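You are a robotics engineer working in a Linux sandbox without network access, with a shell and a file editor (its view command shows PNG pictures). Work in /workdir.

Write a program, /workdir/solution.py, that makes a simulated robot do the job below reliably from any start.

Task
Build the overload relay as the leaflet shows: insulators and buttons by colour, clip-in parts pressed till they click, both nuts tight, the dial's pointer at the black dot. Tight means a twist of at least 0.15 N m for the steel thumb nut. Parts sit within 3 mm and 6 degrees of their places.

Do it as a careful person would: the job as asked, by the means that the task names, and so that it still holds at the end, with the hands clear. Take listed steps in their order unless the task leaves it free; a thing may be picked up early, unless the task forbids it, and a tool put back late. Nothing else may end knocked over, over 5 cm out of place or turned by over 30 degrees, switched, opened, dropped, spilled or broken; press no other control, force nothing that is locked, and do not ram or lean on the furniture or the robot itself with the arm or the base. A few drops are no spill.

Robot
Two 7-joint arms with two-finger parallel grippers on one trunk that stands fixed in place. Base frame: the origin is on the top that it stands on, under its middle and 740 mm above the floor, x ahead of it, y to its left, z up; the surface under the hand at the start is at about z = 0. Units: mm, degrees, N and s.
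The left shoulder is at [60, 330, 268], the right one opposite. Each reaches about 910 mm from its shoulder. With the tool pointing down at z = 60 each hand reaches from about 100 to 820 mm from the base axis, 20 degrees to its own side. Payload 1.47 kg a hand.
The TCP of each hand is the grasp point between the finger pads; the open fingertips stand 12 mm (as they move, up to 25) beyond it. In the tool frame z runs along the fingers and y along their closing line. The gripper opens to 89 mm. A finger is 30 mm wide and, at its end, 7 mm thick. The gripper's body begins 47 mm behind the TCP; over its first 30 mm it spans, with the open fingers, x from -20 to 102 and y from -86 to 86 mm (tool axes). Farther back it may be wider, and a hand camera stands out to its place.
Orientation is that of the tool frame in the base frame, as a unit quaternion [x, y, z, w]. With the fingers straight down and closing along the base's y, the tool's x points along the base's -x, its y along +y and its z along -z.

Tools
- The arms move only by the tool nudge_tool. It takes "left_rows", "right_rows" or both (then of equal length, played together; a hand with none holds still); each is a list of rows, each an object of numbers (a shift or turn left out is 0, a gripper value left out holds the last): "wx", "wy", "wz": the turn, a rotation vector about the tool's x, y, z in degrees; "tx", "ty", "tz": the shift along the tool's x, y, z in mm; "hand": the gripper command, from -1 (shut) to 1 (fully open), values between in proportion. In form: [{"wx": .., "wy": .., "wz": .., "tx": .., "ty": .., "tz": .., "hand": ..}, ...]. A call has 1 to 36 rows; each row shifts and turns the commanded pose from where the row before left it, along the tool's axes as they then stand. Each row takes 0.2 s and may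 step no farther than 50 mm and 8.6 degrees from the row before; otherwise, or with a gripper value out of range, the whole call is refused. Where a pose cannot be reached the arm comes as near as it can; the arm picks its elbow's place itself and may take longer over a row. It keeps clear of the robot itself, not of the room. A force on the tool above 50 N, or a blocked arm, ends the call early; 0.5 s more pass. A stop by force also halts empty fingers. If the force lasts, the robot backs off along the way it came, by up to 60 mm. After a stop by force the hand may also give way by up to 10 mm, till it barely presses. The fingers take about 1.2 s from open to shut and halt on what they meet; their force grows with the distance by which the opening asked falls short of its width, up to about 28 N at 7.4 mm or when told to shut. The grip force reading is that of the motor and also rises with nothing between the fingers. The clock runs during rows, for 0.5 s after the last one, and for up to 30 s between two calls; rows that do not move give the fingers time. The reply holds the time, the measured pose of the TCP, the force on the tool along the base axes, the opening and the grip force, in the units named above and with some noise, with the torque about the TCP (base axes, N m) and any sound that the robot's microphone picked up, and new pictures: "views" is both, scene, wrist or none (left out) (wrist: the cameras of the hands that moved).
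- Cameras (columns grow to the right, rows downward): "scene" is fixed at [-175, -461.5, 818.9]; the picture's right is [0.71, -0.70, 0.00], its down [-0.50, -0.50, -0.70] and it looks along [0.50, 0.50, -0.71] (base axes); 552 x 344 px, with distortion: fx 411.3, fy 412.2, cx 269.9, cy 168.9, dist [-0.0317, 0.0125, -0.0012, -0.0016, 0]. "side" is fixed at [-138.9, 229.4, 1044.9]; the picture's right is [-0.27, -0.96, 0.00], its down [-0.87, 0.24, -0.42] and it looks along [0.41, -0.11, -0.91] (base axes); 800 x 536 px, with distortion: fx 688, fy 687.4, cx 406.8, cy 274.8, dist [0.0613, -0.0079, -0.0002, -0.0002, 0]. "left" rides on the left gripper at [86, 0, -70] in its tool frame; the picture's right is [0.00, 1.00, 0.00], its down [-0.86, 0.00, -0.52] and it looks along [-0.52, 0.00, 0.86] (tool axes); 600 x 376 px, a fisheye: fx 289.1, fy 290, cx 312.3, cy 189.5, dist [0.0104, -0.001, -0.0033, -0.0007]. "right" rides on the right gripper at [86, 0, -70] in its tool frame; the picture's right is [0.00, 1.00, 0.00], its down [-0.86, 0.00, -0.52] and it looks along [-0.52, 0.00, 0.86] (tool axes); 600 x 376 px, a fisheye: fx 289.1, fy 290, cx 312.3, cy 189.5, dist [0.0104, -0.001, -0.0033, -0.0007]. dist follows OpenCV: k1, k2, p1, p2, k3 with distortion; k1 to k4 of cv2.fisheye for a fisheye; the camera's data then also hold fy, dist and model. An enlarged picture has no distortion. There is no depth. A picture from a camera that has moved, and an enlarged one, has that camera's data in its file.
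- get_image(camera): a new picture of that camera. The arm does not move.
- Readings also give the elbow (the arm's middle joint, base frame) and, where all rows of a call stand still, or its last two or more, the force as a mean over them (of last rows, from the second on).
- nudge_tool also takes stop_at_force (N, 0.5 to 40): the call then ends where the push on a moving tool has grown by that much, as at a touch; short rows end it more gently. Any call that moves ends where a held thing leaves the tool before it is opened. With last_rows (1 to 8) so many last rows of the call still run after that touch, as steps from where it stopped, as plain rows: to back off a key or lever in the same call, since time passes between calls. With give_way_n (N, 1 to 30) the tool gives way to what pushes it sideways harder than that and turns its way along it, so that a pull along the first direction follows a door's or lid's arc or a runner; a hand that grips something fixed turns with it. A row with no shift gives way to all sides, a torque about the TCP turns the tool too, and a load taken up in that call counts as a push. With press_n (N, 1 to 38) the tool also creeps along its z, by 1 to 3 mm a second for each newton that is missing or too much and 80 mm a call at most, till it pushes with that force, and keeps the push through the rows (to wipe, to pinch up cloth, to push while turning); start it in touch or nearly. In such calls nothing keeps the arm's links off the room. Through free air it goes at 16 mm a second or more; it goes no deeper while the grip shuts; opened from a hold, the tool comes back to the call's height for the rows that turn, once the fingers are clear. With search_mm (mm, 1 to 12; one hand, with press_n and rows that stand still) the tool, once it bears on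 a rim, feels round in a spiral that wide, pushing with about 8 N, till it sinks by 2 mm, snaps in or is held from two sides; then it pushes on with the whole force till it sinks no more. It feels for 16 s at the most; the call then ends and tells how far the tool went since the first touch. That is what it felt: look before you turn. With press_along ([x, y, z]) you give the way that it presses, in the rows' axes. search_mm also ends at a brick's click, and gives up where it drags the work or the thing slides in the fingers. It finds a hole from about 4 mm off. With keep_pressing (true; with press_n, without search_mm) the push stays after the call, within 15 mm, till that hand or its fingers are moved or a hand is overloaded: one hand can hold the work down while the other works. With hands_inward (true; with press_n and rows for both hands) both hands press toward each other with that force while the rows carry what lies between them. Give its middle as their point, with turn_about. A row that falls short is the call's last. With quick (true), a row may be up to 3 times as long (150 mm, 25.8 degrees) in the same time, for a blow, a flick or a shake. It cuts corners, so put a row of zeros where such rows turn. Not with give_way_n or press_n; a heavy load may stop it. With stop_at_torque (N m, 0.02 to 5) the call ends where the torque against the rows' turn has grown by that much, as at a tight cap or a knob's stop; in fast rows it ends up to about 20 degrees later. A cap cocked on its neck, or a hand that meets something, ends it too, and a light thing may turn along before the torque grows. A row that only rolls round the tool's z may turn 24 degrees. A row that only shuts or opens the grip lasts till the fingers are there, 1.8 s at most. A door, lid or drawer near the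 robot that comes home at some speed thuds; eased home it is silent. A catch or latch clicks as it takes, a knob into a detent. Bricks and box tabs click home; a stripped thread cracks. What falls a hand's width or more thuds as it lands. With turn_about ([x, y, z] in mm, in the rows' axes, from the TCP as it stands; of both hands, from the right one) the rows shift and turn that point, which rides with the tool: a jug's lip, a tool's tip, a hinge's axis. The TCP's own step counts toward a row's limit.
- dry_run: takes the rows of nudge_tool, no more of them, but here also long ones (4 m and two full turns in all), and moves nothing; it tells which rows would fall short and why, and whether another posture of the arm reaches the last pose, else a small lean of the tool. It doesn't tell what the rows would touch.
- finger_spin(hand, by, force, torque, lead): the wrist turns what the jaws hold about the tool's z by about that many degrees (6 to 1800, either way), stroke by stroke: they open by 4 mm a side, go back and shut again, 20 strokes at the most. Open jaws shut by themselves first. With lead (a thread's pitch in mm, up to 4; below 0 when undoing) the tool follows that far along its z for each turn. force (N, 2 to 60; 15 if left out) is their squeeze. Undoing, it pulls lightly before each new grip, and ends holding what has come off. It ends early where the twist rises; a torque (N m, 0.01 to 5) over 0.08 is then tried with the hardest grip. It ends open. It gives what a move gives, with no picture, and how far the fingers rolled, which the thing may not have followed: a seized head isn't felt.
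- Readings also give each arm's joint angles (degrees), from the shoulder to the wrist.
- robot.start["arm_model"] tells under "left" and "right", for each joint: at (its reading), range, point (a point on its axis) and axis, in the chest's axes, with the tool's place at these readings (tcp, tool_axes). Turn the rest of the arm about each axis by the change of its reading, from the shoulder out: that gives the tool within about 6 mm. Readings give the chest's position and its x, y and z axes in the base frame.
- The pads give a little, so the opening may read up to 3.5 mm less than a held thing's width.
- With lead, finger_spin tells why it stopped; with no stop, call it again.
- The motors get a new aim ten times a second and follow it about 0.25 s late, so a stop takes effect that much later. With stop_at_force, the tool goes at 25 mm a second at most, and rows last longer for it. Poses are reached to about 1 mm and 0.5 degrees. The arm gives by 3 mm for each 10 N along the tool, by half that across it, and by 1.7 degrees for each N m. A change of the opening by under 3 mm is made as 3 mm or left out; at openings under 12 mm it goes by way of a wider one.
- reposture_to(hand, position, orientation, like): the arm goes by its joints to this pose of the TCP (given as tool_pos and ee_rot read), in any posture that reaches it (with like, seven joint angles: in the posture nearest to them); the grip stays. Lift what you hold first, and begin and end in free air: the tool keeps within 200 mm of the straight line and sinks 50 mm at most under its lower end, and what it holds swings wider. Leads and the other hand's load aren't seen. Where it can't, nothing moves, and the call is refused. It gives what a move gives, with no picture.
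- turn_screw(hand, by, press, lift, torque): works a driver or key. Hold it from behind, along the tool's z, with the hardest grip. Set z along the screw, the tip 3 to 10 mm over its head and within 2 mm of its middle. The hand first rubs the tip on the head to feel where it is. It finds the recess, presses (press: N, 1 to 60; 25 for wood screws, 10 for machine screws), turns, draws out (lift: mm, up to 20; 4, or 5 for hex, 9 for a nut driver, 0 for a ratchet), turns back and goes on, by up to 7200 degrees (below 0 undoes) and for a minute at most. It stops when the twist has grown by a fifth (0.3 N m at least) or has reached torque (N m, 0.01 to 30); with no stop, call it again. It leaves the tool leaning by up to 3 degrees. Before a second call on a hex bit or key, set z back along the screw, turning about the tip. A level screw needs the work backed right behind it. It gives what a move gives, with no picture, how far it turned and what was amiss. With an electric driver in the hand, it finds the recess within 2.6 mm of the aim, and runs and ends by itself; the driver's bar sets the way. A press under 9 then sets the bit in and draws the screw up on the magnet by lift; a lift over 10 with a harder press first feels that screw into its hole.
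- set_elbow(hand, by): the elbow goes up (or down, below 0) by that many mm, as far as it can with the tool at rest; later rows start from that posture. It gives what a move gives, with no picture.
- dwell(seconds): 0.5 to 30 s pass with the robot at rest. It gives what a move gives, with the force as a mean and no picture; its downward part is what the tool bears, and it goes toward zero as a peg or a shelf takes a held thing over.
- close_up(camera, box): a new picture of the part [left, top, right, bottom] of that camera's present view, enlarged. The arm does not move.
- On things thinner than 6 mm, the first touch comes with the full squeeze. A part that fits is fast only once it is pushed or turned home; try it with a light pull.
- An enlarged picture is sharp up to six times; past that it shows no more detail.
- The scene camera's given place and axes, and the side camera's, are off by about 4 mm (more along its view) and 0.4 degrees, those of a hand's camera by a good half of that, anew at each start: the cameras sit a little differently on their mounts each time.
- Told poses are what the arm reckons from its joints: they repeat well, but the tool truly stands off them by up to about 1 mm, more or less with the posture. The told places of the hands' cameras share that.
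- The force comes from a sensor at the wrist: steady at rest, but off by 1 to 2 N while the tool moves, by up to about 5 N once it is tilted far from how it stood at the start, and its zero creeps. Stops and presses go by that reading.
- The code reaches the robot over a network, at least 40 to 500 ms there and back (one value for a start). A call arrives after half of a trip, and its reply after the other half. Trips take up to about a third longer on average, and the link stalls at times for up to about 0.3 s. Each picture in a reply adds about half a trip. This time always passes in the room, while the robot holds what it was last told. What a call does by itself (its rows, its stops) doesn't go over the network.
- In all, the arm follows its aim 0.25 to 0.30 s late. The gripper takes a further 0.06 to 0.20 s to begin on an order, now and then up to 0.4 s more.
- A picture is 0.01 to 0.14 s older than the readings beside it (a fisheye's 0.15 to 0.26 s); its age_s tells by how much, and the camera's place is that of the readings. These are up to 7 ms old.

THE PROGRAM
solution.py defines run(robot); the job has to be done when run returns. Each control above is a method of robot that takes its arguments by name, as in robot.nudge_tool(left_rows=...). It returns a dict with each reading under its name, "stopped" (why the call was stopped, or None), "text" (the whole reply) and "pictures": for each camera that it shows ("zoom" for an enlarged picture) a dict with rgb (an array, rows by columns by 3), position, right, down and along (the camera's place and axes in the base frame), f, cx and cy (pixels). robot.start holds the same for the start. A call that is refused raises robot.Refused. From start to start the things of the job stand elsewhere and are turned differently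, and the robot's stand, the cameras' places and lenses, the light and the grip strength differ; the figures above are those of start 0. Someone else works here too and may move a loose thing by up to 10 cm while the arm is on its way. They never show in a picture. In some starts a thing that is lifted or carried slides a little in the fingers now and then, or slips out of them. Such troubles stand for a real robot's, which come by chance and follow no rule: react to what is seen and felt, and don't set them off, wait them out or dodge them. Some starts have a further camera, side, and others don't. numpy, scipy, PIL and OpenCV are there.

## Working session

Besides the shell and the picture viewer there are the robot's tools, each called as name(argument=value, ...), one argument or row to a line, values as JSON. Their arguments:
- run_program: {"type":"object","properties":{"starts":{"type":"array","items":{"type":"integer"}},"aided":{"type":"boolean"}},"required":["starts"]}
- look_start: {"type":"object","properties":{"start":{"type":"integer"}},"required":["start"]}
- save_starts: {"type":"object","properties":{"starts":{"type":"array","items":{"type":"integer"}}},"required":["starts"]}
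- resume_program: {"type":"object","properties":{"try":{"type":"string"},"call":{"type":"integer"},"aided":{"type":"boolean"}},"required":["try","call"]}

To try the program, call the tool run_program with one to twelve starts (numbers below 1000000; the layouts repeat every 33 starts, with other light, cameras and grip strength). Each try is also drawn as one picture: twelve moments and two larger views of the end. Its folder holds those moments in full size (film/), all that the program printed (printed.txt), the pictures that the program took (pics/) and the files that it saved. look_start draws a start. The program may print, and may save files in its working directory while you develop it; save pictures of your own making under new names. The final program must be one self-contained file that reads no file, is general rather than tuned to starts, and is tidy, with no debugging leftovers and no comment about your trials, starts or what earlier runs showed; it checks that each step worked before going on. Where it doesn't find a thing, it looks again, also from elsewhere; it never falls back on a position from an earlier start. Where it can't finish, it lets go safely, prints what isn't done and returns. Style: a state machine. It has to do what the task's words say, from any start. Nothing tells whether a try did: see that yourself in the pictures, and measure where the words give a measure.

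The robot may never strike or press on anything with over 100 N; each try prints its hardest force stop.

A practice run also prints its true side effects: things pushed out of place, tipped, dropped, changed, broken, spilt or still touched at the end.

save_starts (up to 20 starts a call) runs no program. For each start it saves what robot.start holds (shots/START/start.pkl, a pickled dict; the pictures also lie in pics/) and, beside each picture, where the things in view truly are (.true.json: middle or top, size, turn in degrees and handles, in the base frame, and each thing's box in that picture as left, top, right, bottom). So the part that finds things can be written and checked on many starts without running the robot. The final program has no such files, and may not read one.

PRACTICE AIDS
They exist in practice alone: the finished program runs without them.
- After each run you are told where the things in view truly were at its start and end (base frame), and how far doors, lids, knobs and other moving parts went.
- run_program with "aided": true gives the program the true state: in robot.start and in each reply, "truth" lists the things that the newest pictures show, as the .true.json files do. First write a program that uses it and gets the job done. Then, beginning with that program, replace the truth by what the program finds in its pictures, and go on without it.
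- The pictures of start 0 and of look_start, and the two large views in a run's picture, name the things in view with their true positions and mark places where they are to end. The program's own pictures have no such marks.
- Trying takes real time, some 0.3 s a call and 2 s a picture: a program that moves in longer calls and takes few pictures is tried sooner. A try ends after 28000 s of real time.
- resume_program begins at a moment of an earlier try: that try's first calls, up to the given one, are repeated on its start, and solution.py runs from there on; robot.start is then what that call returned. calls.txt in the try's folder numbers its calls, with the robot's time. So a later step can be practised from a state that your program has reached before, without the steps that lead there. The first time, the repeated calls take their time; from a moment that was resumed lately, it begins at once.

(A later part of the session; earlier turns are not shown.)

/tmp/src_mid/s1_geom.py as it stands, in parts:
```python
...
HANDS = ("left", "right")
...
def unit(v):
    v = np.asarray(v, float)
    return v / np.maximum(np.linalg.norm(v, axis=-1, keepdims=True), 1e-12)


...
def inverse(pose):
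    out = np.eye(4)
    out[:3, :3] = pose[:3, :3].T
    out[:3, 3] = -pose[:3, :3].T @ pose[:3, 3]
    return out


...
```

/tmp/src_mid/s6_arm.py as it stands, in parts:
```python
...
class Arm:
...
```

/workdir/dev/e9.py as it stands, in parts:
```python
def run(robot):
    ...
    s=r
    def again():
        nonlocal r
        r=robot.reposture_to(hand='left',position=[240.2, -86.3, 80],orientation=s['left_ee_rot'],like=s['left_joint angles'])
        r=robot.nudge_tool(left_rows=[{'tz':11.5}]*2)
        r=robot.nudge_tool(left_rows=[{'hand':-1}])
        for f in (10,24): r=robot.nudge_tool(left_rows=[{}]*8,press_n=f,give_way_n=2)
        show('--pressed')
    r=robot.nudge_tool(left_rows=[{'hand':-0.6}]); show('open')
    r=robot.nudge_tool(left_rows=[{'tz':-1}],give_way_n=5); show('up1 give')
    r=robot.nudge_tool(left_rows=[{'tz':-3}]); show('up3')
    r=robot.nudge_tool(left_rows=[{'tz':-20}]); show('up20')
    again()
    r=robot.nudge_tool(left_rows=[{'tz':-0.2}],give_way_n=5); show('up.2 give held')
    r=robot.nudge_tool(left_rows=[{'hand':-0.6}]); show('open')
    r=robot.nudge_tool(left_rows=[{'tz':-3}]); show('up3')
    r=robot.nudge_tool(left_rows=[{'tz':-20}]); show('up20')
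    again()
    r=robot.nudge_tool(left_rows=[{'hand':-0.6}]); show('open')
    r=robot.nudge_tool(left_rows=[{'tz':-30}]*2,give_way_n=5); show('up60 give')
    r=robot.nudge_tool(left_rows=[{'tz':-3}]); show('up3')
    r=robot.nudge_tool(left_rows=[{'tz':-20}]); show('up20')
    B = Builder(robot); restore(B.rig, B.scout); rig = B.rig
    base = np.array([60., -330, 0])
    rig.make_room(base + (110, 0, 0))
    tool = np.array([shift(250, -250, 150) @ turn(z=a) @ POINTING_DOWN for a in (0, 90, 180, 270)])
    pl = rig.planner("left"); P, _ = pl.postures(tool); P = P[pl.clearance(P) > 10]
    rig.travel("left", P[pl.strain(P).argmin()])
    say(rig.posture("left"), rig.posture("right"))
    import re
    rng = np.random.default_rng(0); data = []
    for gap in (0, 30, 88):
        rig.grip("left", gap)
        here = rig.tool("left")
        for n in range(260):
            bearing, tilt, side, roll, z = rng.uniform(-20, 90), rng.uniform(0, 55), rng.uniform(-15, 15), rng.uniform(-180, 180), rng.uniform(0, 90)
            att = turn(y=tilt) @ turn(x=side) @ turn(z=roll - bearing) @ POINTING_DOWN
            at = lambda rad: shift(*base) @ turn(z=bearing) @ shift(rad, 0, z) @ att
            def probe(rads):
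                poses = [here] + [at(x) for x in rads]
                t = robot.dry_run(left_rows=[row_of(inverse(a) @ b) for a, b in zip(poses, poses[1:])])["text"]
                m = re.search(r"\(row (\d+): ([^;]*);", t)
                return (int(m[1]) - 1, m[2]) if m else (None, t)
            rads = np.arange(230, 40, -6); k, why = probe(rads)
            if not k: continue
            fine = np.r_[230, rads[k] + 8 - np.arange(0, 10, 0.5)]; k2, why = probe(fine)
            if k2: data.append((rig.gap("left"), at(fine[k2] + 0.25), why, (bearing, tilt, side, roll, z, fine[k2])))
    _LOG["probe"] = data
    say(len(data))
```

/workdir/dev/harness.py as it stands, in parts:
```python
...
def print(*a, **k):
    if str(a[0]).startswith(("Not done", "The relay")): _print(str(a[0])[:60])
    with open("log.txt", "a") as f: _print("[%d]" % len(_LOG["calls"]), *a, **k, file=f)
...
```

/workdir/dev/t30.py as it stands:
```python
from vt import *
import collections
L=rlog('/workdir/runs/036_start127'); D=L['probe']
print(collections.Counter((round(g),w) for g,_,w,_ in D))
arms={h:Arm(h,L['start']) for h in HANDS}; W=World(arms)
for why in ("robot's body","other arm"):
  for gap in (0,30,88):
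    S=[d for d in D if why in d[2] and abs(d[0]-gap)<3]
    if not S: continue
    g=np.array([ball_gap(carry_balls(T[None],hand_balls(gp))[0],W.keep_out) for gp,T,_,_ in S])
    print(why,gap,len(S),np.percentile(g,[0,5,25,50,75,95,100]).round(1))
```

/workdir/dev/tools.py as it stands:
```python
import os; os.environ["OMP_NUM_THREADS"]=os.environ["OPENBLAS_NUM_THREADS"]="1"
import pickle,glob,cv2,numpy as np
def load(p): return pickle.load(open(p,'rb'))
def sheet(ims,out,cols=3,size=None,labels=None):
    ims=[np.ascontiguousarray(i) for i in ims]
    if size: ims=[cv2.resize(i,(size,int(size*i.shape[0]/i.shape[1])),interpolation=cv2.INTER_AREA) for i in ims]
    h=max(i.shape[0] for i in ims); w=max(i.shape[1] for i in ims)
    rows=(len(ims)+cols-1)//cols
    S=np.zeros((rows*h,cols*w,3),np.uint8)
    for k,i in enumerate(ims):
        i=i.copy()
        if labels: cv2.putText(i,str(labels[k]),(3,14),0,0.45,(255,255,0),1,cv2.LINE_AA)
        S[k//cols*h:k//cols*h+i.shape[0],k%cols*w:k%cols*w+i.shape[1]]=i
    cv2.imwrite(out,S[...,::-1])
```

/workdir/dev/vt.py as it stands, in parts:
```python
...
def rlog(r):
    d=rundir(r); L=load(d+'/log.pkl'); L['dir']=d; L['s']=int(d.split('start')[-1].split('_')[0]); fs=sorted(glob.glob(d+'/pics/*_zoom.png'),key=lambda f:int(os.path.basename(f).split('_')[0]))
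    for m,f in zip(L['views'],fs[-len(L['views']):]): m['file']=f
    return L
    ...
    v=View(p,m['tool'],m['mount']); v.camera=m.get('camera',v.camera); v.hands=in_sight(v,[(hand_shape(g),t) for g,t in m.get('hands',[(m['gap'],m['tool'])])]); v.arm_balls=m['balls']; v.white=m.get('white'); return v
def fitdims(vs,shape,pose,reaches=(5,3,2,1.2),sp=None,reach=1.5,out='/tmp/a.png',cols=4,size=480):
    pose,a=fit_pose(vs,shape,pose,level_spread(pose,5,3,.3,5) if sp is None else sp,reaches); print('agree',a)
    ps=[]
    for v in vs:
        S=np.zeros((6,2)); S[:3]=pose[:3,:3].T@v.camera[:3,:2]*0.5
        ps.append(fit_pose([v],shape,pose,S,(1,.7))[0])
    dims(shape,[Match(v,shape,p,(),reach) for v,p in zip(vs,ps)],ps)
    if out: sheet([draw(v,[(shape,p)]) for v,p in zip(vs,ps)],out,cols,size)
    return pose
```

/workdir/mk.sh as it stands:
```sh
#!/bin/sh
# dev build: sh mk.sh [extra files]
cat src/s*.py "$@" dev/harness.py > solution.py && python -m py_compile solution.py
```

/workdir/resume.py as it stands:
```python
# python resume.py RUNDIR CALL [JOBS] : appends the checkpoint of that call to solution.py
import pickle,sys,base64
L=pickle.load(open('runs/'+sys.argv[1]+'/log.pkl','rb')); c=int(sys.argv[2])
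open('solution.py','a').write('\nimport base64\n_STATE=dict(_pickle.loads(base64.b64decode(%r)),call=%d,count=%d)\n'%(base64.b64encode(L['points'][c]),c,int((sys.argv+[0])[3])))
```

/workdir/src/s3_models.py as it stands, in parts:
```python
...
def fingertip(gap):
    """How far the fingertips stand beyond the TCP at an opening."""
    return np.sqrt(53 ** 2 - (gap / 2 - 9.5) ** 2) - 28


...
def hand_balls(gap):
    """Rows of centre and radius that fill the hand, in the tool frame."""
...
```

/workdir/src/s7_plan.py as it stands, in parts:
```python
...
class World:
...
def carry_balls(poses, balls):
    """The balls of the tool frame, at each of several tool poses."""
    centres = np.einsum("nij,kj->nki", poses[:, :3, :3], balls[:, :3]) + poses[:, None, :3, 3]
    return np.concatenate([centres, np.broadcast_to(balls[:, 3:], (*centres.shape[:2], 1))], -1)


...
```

```bash
cd /workdir/dev; cat >> t30.py <<'E'
S=[d for d in D if "body" in d[2]]
G=np.array([d[0] for d in S]); T=np.array([d[1] for d in S]); Ti=np.array([inverse(t) for t in T])
def model(p,full=False):
    c=np.array([60+p[0],-330+p[1],p[2],1]); q=(Ti@c)[:,:3]; q[:,1]=abs(q[:,1])
    out=[]; k=3
    for i in range(NF):
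        x,a,b,r=p[k:k+4]; k+=4
        out.append(np.linalg.norm(q-np.c_[0*G+x,G/2+a,fingertip(G)-b],axis=1)-r)
    for i in range(NB):
        x,a,b,r=p[k:k+4]; k+=4
        out.append(np.linalg.norm(q-(x,a,b),axis=1)-r)
    out=np.array(out)
    return (out.min(0),out.argmin(0)) if full else out.min(0)
rng=np.random.default_rng(0)
for NF,NB in ((1,2),(2,2),(2,3),(3,3)):
  best=None
  for t in range(6):
    p=np.r_[0,0,65,np.ravel([(0,5,10,92),(0,8,30,95),(0,20,55,95)][:NF]),np.ravel([(90,0,-80,100),(0,25,-75,115),(-40,0,-100,100)][:NB])]
    p=p+rng.normal(size=len(p))*3*(t>0)
    r=least_squares(model,p,loss='soft_l1',f_scale=0.5)
    if best is None or r.cost<best.cost: best=r
  e,w=model(best.x,True)
  print(NF,NB,best.x[:3].round(1),np.percentile(e,[0,2,25,75,98,100]).round(1)); print(np.c_[best.x[3:].reshape(-1,4),np.bincount(w,minlength=NF+NB)].round(1))
E
python t30.py | tail -28
```

```text
robot's body 0 190 [-17.8 -14.1  -9.3  -5.2  -1.9   1.5   4.4]
robot's body 30 193 [-20.8 -15.4  -9.   -5.5  -2.4   1.8   5.1]
robot's body 88 193 [-27.5 -16.1 -10.2  -5.9  -2.    1.    4.1]
other arm 0 12 [-8.3 -7.8 -5.3 -2.6  0.4  2.7  4.1]
other arm 30 5 [-6.7 -6.6 -6.3 -3.2 -1.7 -1.4 -1.3]
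other arm 88 6 [-13.3 -11.5  -4.9  -1.6  -0.6  -0.1   0. ]
1 2 [11.8 -2.2 66.4] [-15.5  -8.2  -2.1   3.1  19.3  27. ]
[[  1.1  -4.   19.7  95.1 403. ]
 [111.2  25.3 -28.1  48.6  63. ]
 [  1.   33.  -62.6 101.  110. ]]
2 2 [12.2 -2.5 65.8] [-15.3  -9.3  -2.1   2.2  18.   27.4]
[[  1.   -4.4  18.2  94.4 366. ]
 [  0.4  41.4  68.2  78.8  47. ]
 [110.9  25.3 -27.6  48.7  63. ]
 [  1.8  16.3 -56.  107.5 100. ]]
2 3 [13.2 -1.6 65.7] [-15.3  -8.7  -1.9   2.1  18.4  28. ]
[[   1.1   -4.4   18.8   93.7  386. ]
 [  -0.4   39.6   68.6   79.1   50. ]
 [ 110.5   25.2  -27.3   47.9   63. ]
 [   2.3   30.   -51.9   94.5   62. ]
 [-103.5   38.   -40.3   24.3   15. ]]
3 3 [11.6 -3.2 65.5] [-15.2  -9.4  -1.7   2.   18.3  27.1]
[[  8.7  -1.3  13.8  87.3 156. ]
 [ -5.8   0.3  12.5  86.6 208. ]
 [ -0.6  40.6  65.4  79.1  57. ]
 [111.2  25.4 -27.4  49.2  63. ]
 [  2.7  28.2 -51.7  98.   71. ]
 [-83.9  28.6 -51.5  39.4  21. ]]
```

```bash
cd /workdir/dev; cat > t31.py <<'E'
from vt import *
L=rlog('/workdir/runs/036_start127'); D=L['probe']
arms={h:Arm(h,L['start']) for h in HANDS}; W=World(arms)
S=[d for d in D if "body" in d[2]]
import matplotlib; matplotlib.use('Agg'); import matplotlib.pyplot as plt
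P=np.array([d[3] for d in S]); g=[];c=[]
for gp,T,_,_ in S:
    b=carry_balls(T[None],hand_balls(gp))[0]; d=np.linalg.norm(b[:,None,:3]-W.keep_out[None,:,:3],axis=2)-b[:,3,None]-W.keep_out[:,3]
    i,j=np.unravel_index(d.argmin(),d.shape); g.append(d.min()); u=unit(W.keep_out[j,:3]-b[i,:3]); c.append((*(b[i,:3]+u*b[i,3]-(60,-330,0)),i))
g=np.array(g);c=np.array(c)
f,a=plt.subplots(2,3,figsize=(15,9)); a=a.ravel()
for k,n in enumerate('bearing tilt side roll z'.split()): a[k].scatter(P[:,k],g,c=c[:,3],s=9,cmap='jet'); a[k].set_title(n)
a[5].scatter(np.hypot(c[:,0],c[:,1]),c[:,2],c=c[:,3],s=9,cmap='jet')
plt.tight_layout(); plt.savefig('/tmp/a.png',dpi=80)
E
python t31.py 2>&1 | tail -3
```

```text
    import matplotlib; matplotlib.use('Agg'); import matplotlib.pyplot as plt
    ^^^^^^^^^^^^^^^^^
ModuleNotFoundError: No module named 'matplotlib'
```

View /tmp/a.png

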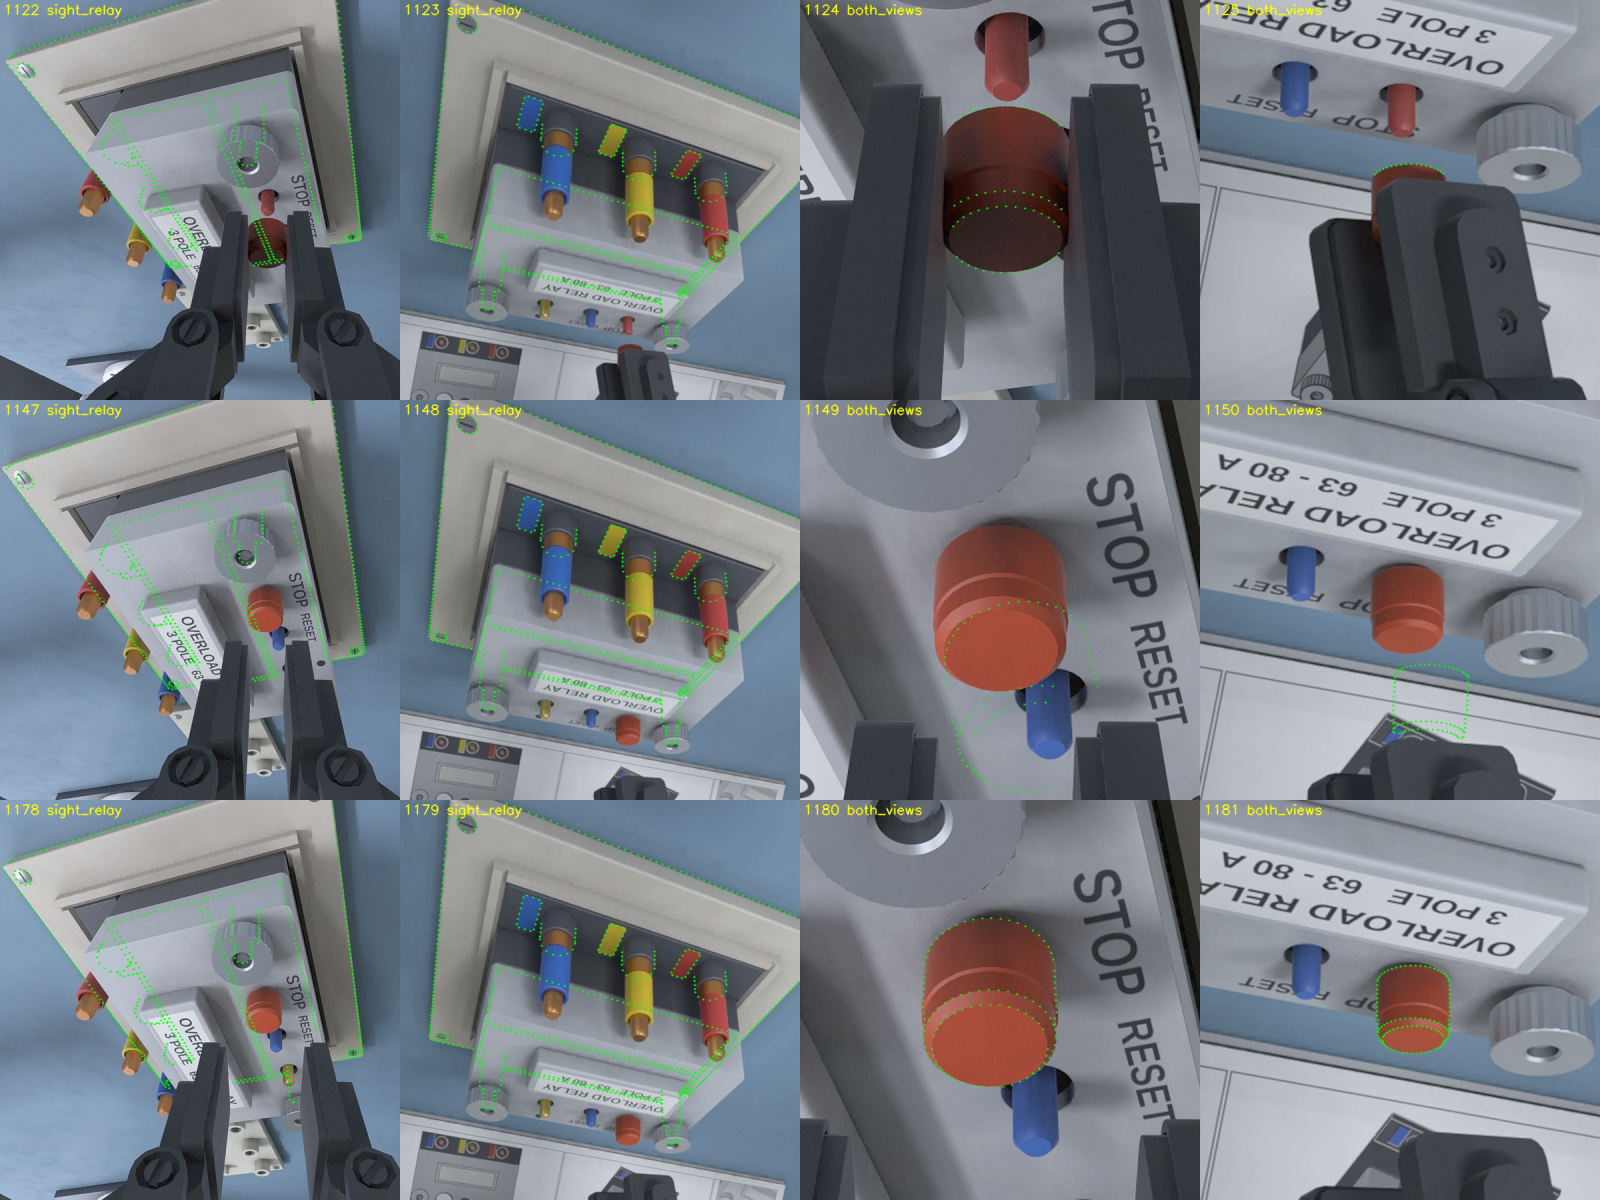

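```bash
cd /workdir/dev; cat > plot.py <<'E'
import cv2, numpy as np
def scatter(x,y,c,title,size=400):
    im=np.full((size,size,3),255,np.uint8); x,y,c=map(np.asarray,(x,y,c))
    u=(x-x.min())/np.ptp(x)*(size-50)+40; v=size-25-(y-y.min())/np.ptp(y)*(size-45)
    col=cv2.applyColorMap(np.uint8((c-c.min())/max(np.ptp(c),1e-9)*255)[:,None],cv2.COLORMAP_JET)[:,0]
    for a,b,k in zip(u,v,col): cv2.circle(im,(int(a),int(b)),2,k.tolist(),-1)
    for s in np.linspace(0,1,5):
        cv2.putText(im,'%.0f'%(x.min()+s*np.ptp(x)),(int(30+s*(size-55)),size-5),0,0.4,(0,0,0)); cv2.putText(im,'%.0f'%(y.min()+s*np.ptp(y)),(2,int(size-22-s*(size-45))),0,0.4,(0,0,0))
    cv2.putText(im,title,(size//2-30,12),0,0.45,(0,0,0)); return im
def save(ims,cols): cv2.imwrite('/tmp/a.png',np.vstack([np.hstack(ims[i:i+cols]) for i in range(0,len(ims),cols)]))
E
sed -i '/matplotlib/d; /plt\./d; /a\[k\]/d; /^a\[5\]/d' t31.py; cat >> t31.py <<'E'
from plot import *
f=c[:,3]<60
save([scatter(P[:,0],g,c[:,3],'bearing'),scatter(np.hypot(c[:,0],c[:,1]),c[:,2],c[:,3],'r z'),scatter(np.degrees(np.arctan2(c[f,1],c[f,0])),g[f],c[f,2],'finger az')],3)
E
python t31.py
```

```text
(no output)
```

View /tmp/a.png

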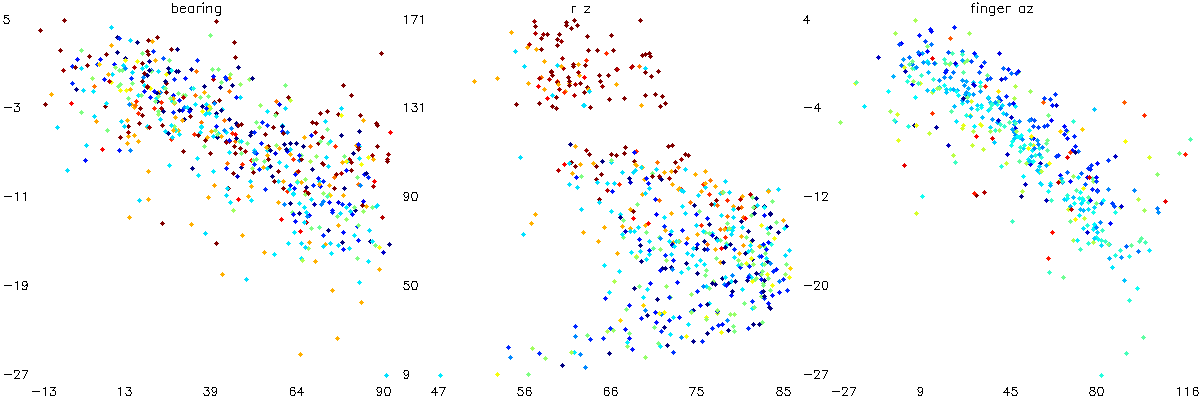

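```bash
cd /workdir/dev; cat > t32.py <<'E'
from vt import *
D=rlog('/workdir/runs/036_start127')['probe']
S=[d for d in D if "body" in d[2]]
H=np.array([carry_balls(T[None],hand_balls(gp))[0] for gp,T,_,_ in S]); H[:,:,:2]-=(60,-330)
def model(p,full=False):
    K=p.reshape(-1,4)
    d=(np.linalg.norm(H[:,:,None,:3]-K[:,:3],axis=3)-H[:,:,3,None]-K[:,3])
    return (d.min((1,2)),d.min(1).argmin(1),d.min(2).argmin(1)) if full else d.min((1,2))
rng=np.random.default_rng(0)
for K in ([(14,0,60,70),(0,0,150,62)],[(14,0,60,70),(0,0,150,62),(-20,0,50,60)],[(14,0,60,70),(0,0,170,62),(0,0,120,60),(-30,0,50,60)]):
    best=min((least_squares(model,np.ravel(K)+rng.normal(size=4*len(K))*3*(t>0),loss='soft_l1',f_scale=1) for t in range(3)),key=lambda r:r.cost)
    e,w,b=model(best.x,True); print(np.percentile(e,[0,2,25,75,98,100]).round(1)); print(np.c_[best.x.reshape(-1,4),np.bincount(w,minlength=len(K))].round(1))
hb=hand_balls(30)
for i in np.unique(b%30*(b<60)+b*(b>=60)):
    m=(b%30*(b<60)+b*(b>=60))==i; print(i,hb[i].round(),m.sum(),np.percentile(e[m],[0,50,100]).round(1))
E
python t32.py
```

```text
[-13.2  -6.6  -1.4   1.6   6.   17.7]
[[ 13.4  -1.9  61.1  71.2 443. ]
 [ -5.6 -14.6 142.   76.2 133. ]]
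[-12.7  -6.8  -1.3   1.6   5.3   7.3]
[[ 14.5  -1.2  60.9  70.  431. ]
 [ -3.9 -13.3 144.8  74.1 116. ]
 [-25.9 -20.8 100.3  87.7  29. ]]
[-12.5  -6.5  -1.3   1.4   5.1   7.6]
[[ 14.8  -0.9  60.4  69.6 412. ]
 [ -7.  -14.1 154.4  75.1  66. ]
 [ 12.9  -3.5 128.5  57.   67. ]
 [-20.8 -18.1  91.9  85.   31. ]]
0 [-13.  18.  22.   3.] 113 [-3.5 -0.1  4.9]
1 [-13.  18.  17.   3.] 1 [-5.7 -5.7 -5.7]
2 [-9. 18. 22.  3.] 4 [-2.2 -0.2  1.1]
4 [-4. 18. 22.  3.] 2 [-0.2  0.4  1.1]
6 [ 0. 18. 22.  3.] 1 [3.3 3.3 3.3]
8 [ 4. 18. 22.  3.] 3 [0.3 0.4 4.9]
10 [ 9. 18. 22.  3.] 3 [-1.1 -0.4  1.2]
12 [13. 18. 22.  3.] 97 [-3.   0.2  5.2]
14 [-10.  21.  10.   6.] 46 [-5.   0.3  4.8]
15 [-10.  21.   3.   6.] 5 [-0.6  0.8  1.5]
16 [-10.  21.  -4.   6.] 2 [-1.   0.7  2.3]
17 [-10.  21. -11.   6.] 3 [-0.1  0.3  1.2]
18 [ 0. 21. 10.  6.] 2 [0.8 1.6 2.4]
22 [10. 21. 10.  6.] 30 [-5.9  0.1  5. ]
23 [10. 21.  3.  6.] 2 [-1.  -0.3  0.3]
26 [ -8.  26. -21.   8.] 2 [-2.6 -0.8  0.9]
29 [  0.  53. -50.  15.] 115 [-12.5  -0.9   7.6]
60 [-11. -39. -60.  13.] 5 [-3.9  0.1  2.5]
64 [-11.  39. -60.  13.] 10 [-3.8 -1.1  4.7]
70 [ 21. -39. -60.  13.] 13 [-5.1 -0.1  1.8]
74 [ 21.  39. -60.  13.] 10 [-6.3 -1.4  2.5]
80 [-45.  -8. -93.  16.] 13 [-3.6  0.7  3.4]
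81 [ -45.   -8. -110.   16.] 2 [-1.8 -1.  -0.3]
82 [-45.   8. -93.  16.] 11 [-1.6 -0.1  1.8]
83 [ -45.    8. -110.   16.] 2 [-0.9 -0.4  0.1]
84 [ 92.   0. -82.  19.] 79 [-4.9  0.3  4.4]
```

```bash
cd /workdir && python - <<'E'
s=open('dev/e9.py').read()
a=s.index("    s=r\n"); b=s.index("    B = Builder")
s=s[:a]+'''    r=robot.nudge_tool(left_rows=[{'hand':-0.6}])
    r=robot.nudge_tool(left_rows=[{'tz':-30}]*3,give_way_n=5)
'''+s[b:]
s=s.replace("(0, 30, 88)","(20, 35)").replace("rng.uniform(-20, 90), rng.uniform(0, 55)","rng.uniform(-50, 150), rng.uniform(10, 50)").replace("rng.uniform(0, 90)","rng.uniform(5, 45)").replace("range(260)","range(350)").replace("np.arange(230, 40, -6)","np.arange(170, 30, -6)").replace("np.r_[230,","np.r_[170,")
open('dev/e9.py','w').write(s)
E
sh mk.sh dev/e9.py && python resume.py 032_start127 525
```

```text
(no output)
```

resume_program(
  try="032_start127",
  call=562,
)

```text
start 127: the program ran to its end; ended at 916 s after 1050 calls; force stops 0; side effects: none; picture: runs/037_start127/film.png
truly, at the start (base frame, mm): red insulator middle [73.0, -126.0, 6.0], turned 85.0 degrees; yellow insulator middle [287.0, -368.0, 6.0], turned 136.0 degrees; blue insulator middle [128.0, -215.0, 6.0], turned -3.0 degrees; red phase barrier middle [405.0, 249.0, 19.0], turned -97.0 degrees; red phase barrier middle [400.0, 205.0, 19.0], turned -97.0 degrees; white trip bar middle [313.0, 291.0, -2.0], turned 83.0 degrees; grey relay cover middle [325.0, -201.0, 14.0], turned 172.0 degrees; bimetal heater middle [222.0, 110.0, 3.0], turned -56.0 degrees; copper pin middle [232.0, -197.0, 29.0], turned -97.0 degrees; bimetal heater middle [147.0, -92.0, 3.0], turned -10.0 degrees; copper pin middle [227.0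, -241.0, 29.0], turned -97.0 degrees; bimetal heater middle [234.0, 210.0, 3.0], turned 126.0 degrees; copper pin middle [222.0, -285.0, 29.0], turned -97.0 degrees; grey contact block middle [311.0, 112.0, 6.0], turned -146.0 degrees; steel thumb nut middle [174.0, -383.0, 0.0], turned -48.0 degrees; steel thumb nut middle [159.0, -447.0, 0.0], turned -139.0 degrees
truly, at the end (base frame, mm): red insulator middle [73.0, -126.0, 6.0], turned 85.0 degrees; yellow insulator middle [287.0, -368.0, 6.0], turned 136.0 degrees; blue insulator middle [128.0, -215.0, 6.0], turned -3.0 degrees; red phase barrier middle [283.0, -31.0, 26.0], turned 83.0 degrees; red phase barrier middle [278.0, -71.0, 26.0], turned 84.0 degrees; white trip bar middle [280.0, -50.0, 48.0], turned 83.0 degrees; grey relay cover middle [325.0, -201.0, 14.0], turned 172.0 degrees; bimetal heater middle [285.0, -11.0, 31.0], turned 83.0 degrees; copper pin middle [249.0, -7.0, 36.0], turned 157.0 degrees; bimetal heater middle [281.0, -51.0, 31.0], turned -96.0 degrees; copper pin middle [244.0, -46.0, 36.0], turned 156.0 degrees; bimetal heater middle [276.0, -90.0, 31.0], turned 83.0 degrees; copper pin middle [240.0, -86.0, 36.0], turned 142.0 degrees; grey contact block middle [321.0, -57.0, 39.0], turned -97.0 degrees; steel thumb nut middle [174.0, -383.0, 0.0], turned -48.0 degrees; steel thumb nut middle [159.0, -447.0, 0.0], turned -139.0 degrees
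[534] [ 71.9  31.3  -0.1  87.1   0.   61.7 -18.1] [-159.5    6.1  -10.9  111.9    0.8   95.1   -0.9]
[1575] 338
```

save_starts(
  starts=[72,138,171,204,237,270,303,336],
)

```text
shots/72: start.pkl, pics/000_scene.true.json, pics/000_right.true.json, pics/000_left.true.json, pics/000_side.true.json
shots/138: start.pkl, pics/000_scene.true.json, pics/000_right.true.json, pics/000_left.true.json, pics/000_side.true.json
shots/171: start.pkl, pics/000_scene.true.json, pics/000_right.true.json, pics/000_left.true.json, pics/000_side.true.json
shots/204: start.pkl, pics/000_scene.true.json, pics/000_right.true.json, pics/000_left.true.json, pics/000_side.true.json
shots/237: start.pkl, pics/000_scene.true.json, pics/000_right.true.json, pics/000_left.true.json, pics/000_side.true.json
shots/270: start.pkl, pics/000_scene.true.json, pics/000_right.true.json, pics/000_left.true.json, pics/000_side.true.json
shots/303: start.pkl, pics/000_scene.true.json, pics/000_right.true.json, pics/000_left.true.json, pics/000_side.true.json
shots/336: start.pkl, pics/000_scene.true.json, pics/000_right.true.json, pics/000_left.true.json, pics/000_side.true.json
```

```bash
cd /workdir/dev; cat truth.py t7.py | head -60; python - <<'E'
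from truth import *
E
cat > t32.py <<'E'
from vt import *
from plot import *
D=rlog('/workdir/runs/036_start127')['probe']+rlog('/workdir/runs/037_start127')['probe']
S=[d for d in D if "body" in d[2]]
H=np.array([carry_balls(T[None],hand_balls(gp))[0] for gp,T,_,_ in S]); H[:,:,:2]-=(60,-330)
def model(p,full=False):
    K=p.reshape(-1,4)
    d=(np.linalg.norm(H[:,:,None,:3]-K[:,:3],axis=3)-H[:,:,3,None]-K[:,3])
    return (d.min((1,2)),d.min(1).argmin(1),d.min(2).argmin(1)) if full else d.min((1,2))
rng=np.random.default_rng(0)
for K in ([(14,0,60,70),(0,0,150,62),(-30,0,50,60)],):
    best=min((least_squares(model,np.ravel(K)+rng.normal(size=4*len(K))*3*(t>0),loss='soft_l1',f_scale=1) for t in range(3)),key=lambda r:r.cost)
    e,w,b=model(best.x,True); print(np.percentile(e,[0,2,25,75,98,100]).round(1)); print(np.c_[best.x.reshape(-1,4),np.bincount(w,minlength=len(K))].round(1))
P=np.array([d[3] for d in S])
e2,w2,b2=model(np.array([(14,0,61,70),(0,0,150,68.)]),True)
save([scatter(P[:,0],e,w,'fit'),scatter(P[:,0],e2,b2,'simple')],2)
E
python t32.py
```

```text
import json,glob,pickle
def truth(s):
    seen={}
    for f in glob.glob(f'/workdir/shots/{s}/pics/*.true.json'):
        for t in json.load(open(f))['things']:
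            seen[(t['name'],tuple(t.get('centre',t.get('top',[]))))]=t
    return [seen[k] for k in sorted(seen)]
def start(s): return pickle.load(open(f'/workdir/shots/{s}/start.pkl','rb'))
from vt import *
from truth import *
import json
def frame(s):
    T=truth(s); p=np.mean([t['centre'] for t in T if t['name']=='copper pin'],0); b=np.mean([t['centre'] for t in T if 'barrier' in t['name']],0)
    yaw=heading(p-b)-heading([195+289.5,-38-83])
    return shift(p[0],p[1],p[2]-35)@turn(z=yaw)@shift(-195,38)
def proj(P,X):
    v=(X-P['position'])@np.array([P['right'],P['down'],P['along']]).T
    f=v[...,:2]/np.maximum(v[...,2:],1); r2=np.minimum((f**2).sum(-1,keepdims=True),2); d=P['dist']
    return f*(1+d[0]*r2+d[1]*r2*r2)*[P['f'],P['fy']]+[P['cx'],P['cy']]
if __name__=='__main__':
    from scipy.optimize import least_squares
    P=json.load(open('../runs/004_start0/pics/002_zoom.json')); P['rgb']=np.zeros((538,800,3),np.uint8); v=View(P); F=frame(0)
    def corners(x): return apply(shift(x[0],x[1],2)@turn(z=x[2])@turn(x=x[3]),[(-x[4]/2,x[5],0),(x[4]/2,x[5],0),(x[4]/2,0,0),(-x[4]/2,0,0)])
    r=least_squares(lambda x:(v.project(apply(F,corners(x)))-[(36,162),(637,13),(697,386),(189,531)]).ravel(),[0,170,0,60,400,300]); print(r.x.round(1),r.fun.round(1),corners(r.x).round())
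    ims=[];L=[]
    for s in [1,2,4,6,8,11,14,20,23,25,12,17,21,28,31]:
        F=frame(s); P=start(s)['pictures']['side']
        u,w=np.meshgrid(np.arange(-700,700,3.6),np.arange(600,-500,-3.6)); im=P['rgb'].copy()
        cv2.polylines(im,[proj(P,apply(F,corners(r.x))).astype(np.int32)],True,(255,0,0),2)
        ims.append(cv2.remap(im,proj(P,apply(F,np.stack([u,w,0*u],-1))).astype(np.float32),None,1)); L.append(s)
        cv2.line(ims[-1],(0,int(200/3.6)),(400,int(200/3.6)),(0,255,0),1)
    sheet(ims,'/tmp/a.png',5,None,L)
    rel={}
    for s in range(33):
        for t in truth(s): rel.setdefault(t['name'],[]).append([*apply(inverse(frame(s)),t['centre']),t['tilt']])
    for n,a in rel.items(): a=np.array(a); print(n,a.min(0).round(),a.max(0).round(),(a[:,3]>0).sum(),len(a), (a[:,2]>15).sum())
[-12.   -5.9  -1.4   1.6   4.8   7.3]
[[ 16.4   0.   60.2  68.3 669. ]
 [ -4.8 -13.7 138.9  75.2 188. ]
 [-17.6 -20.5  65.5  89.1  57. ]]
```

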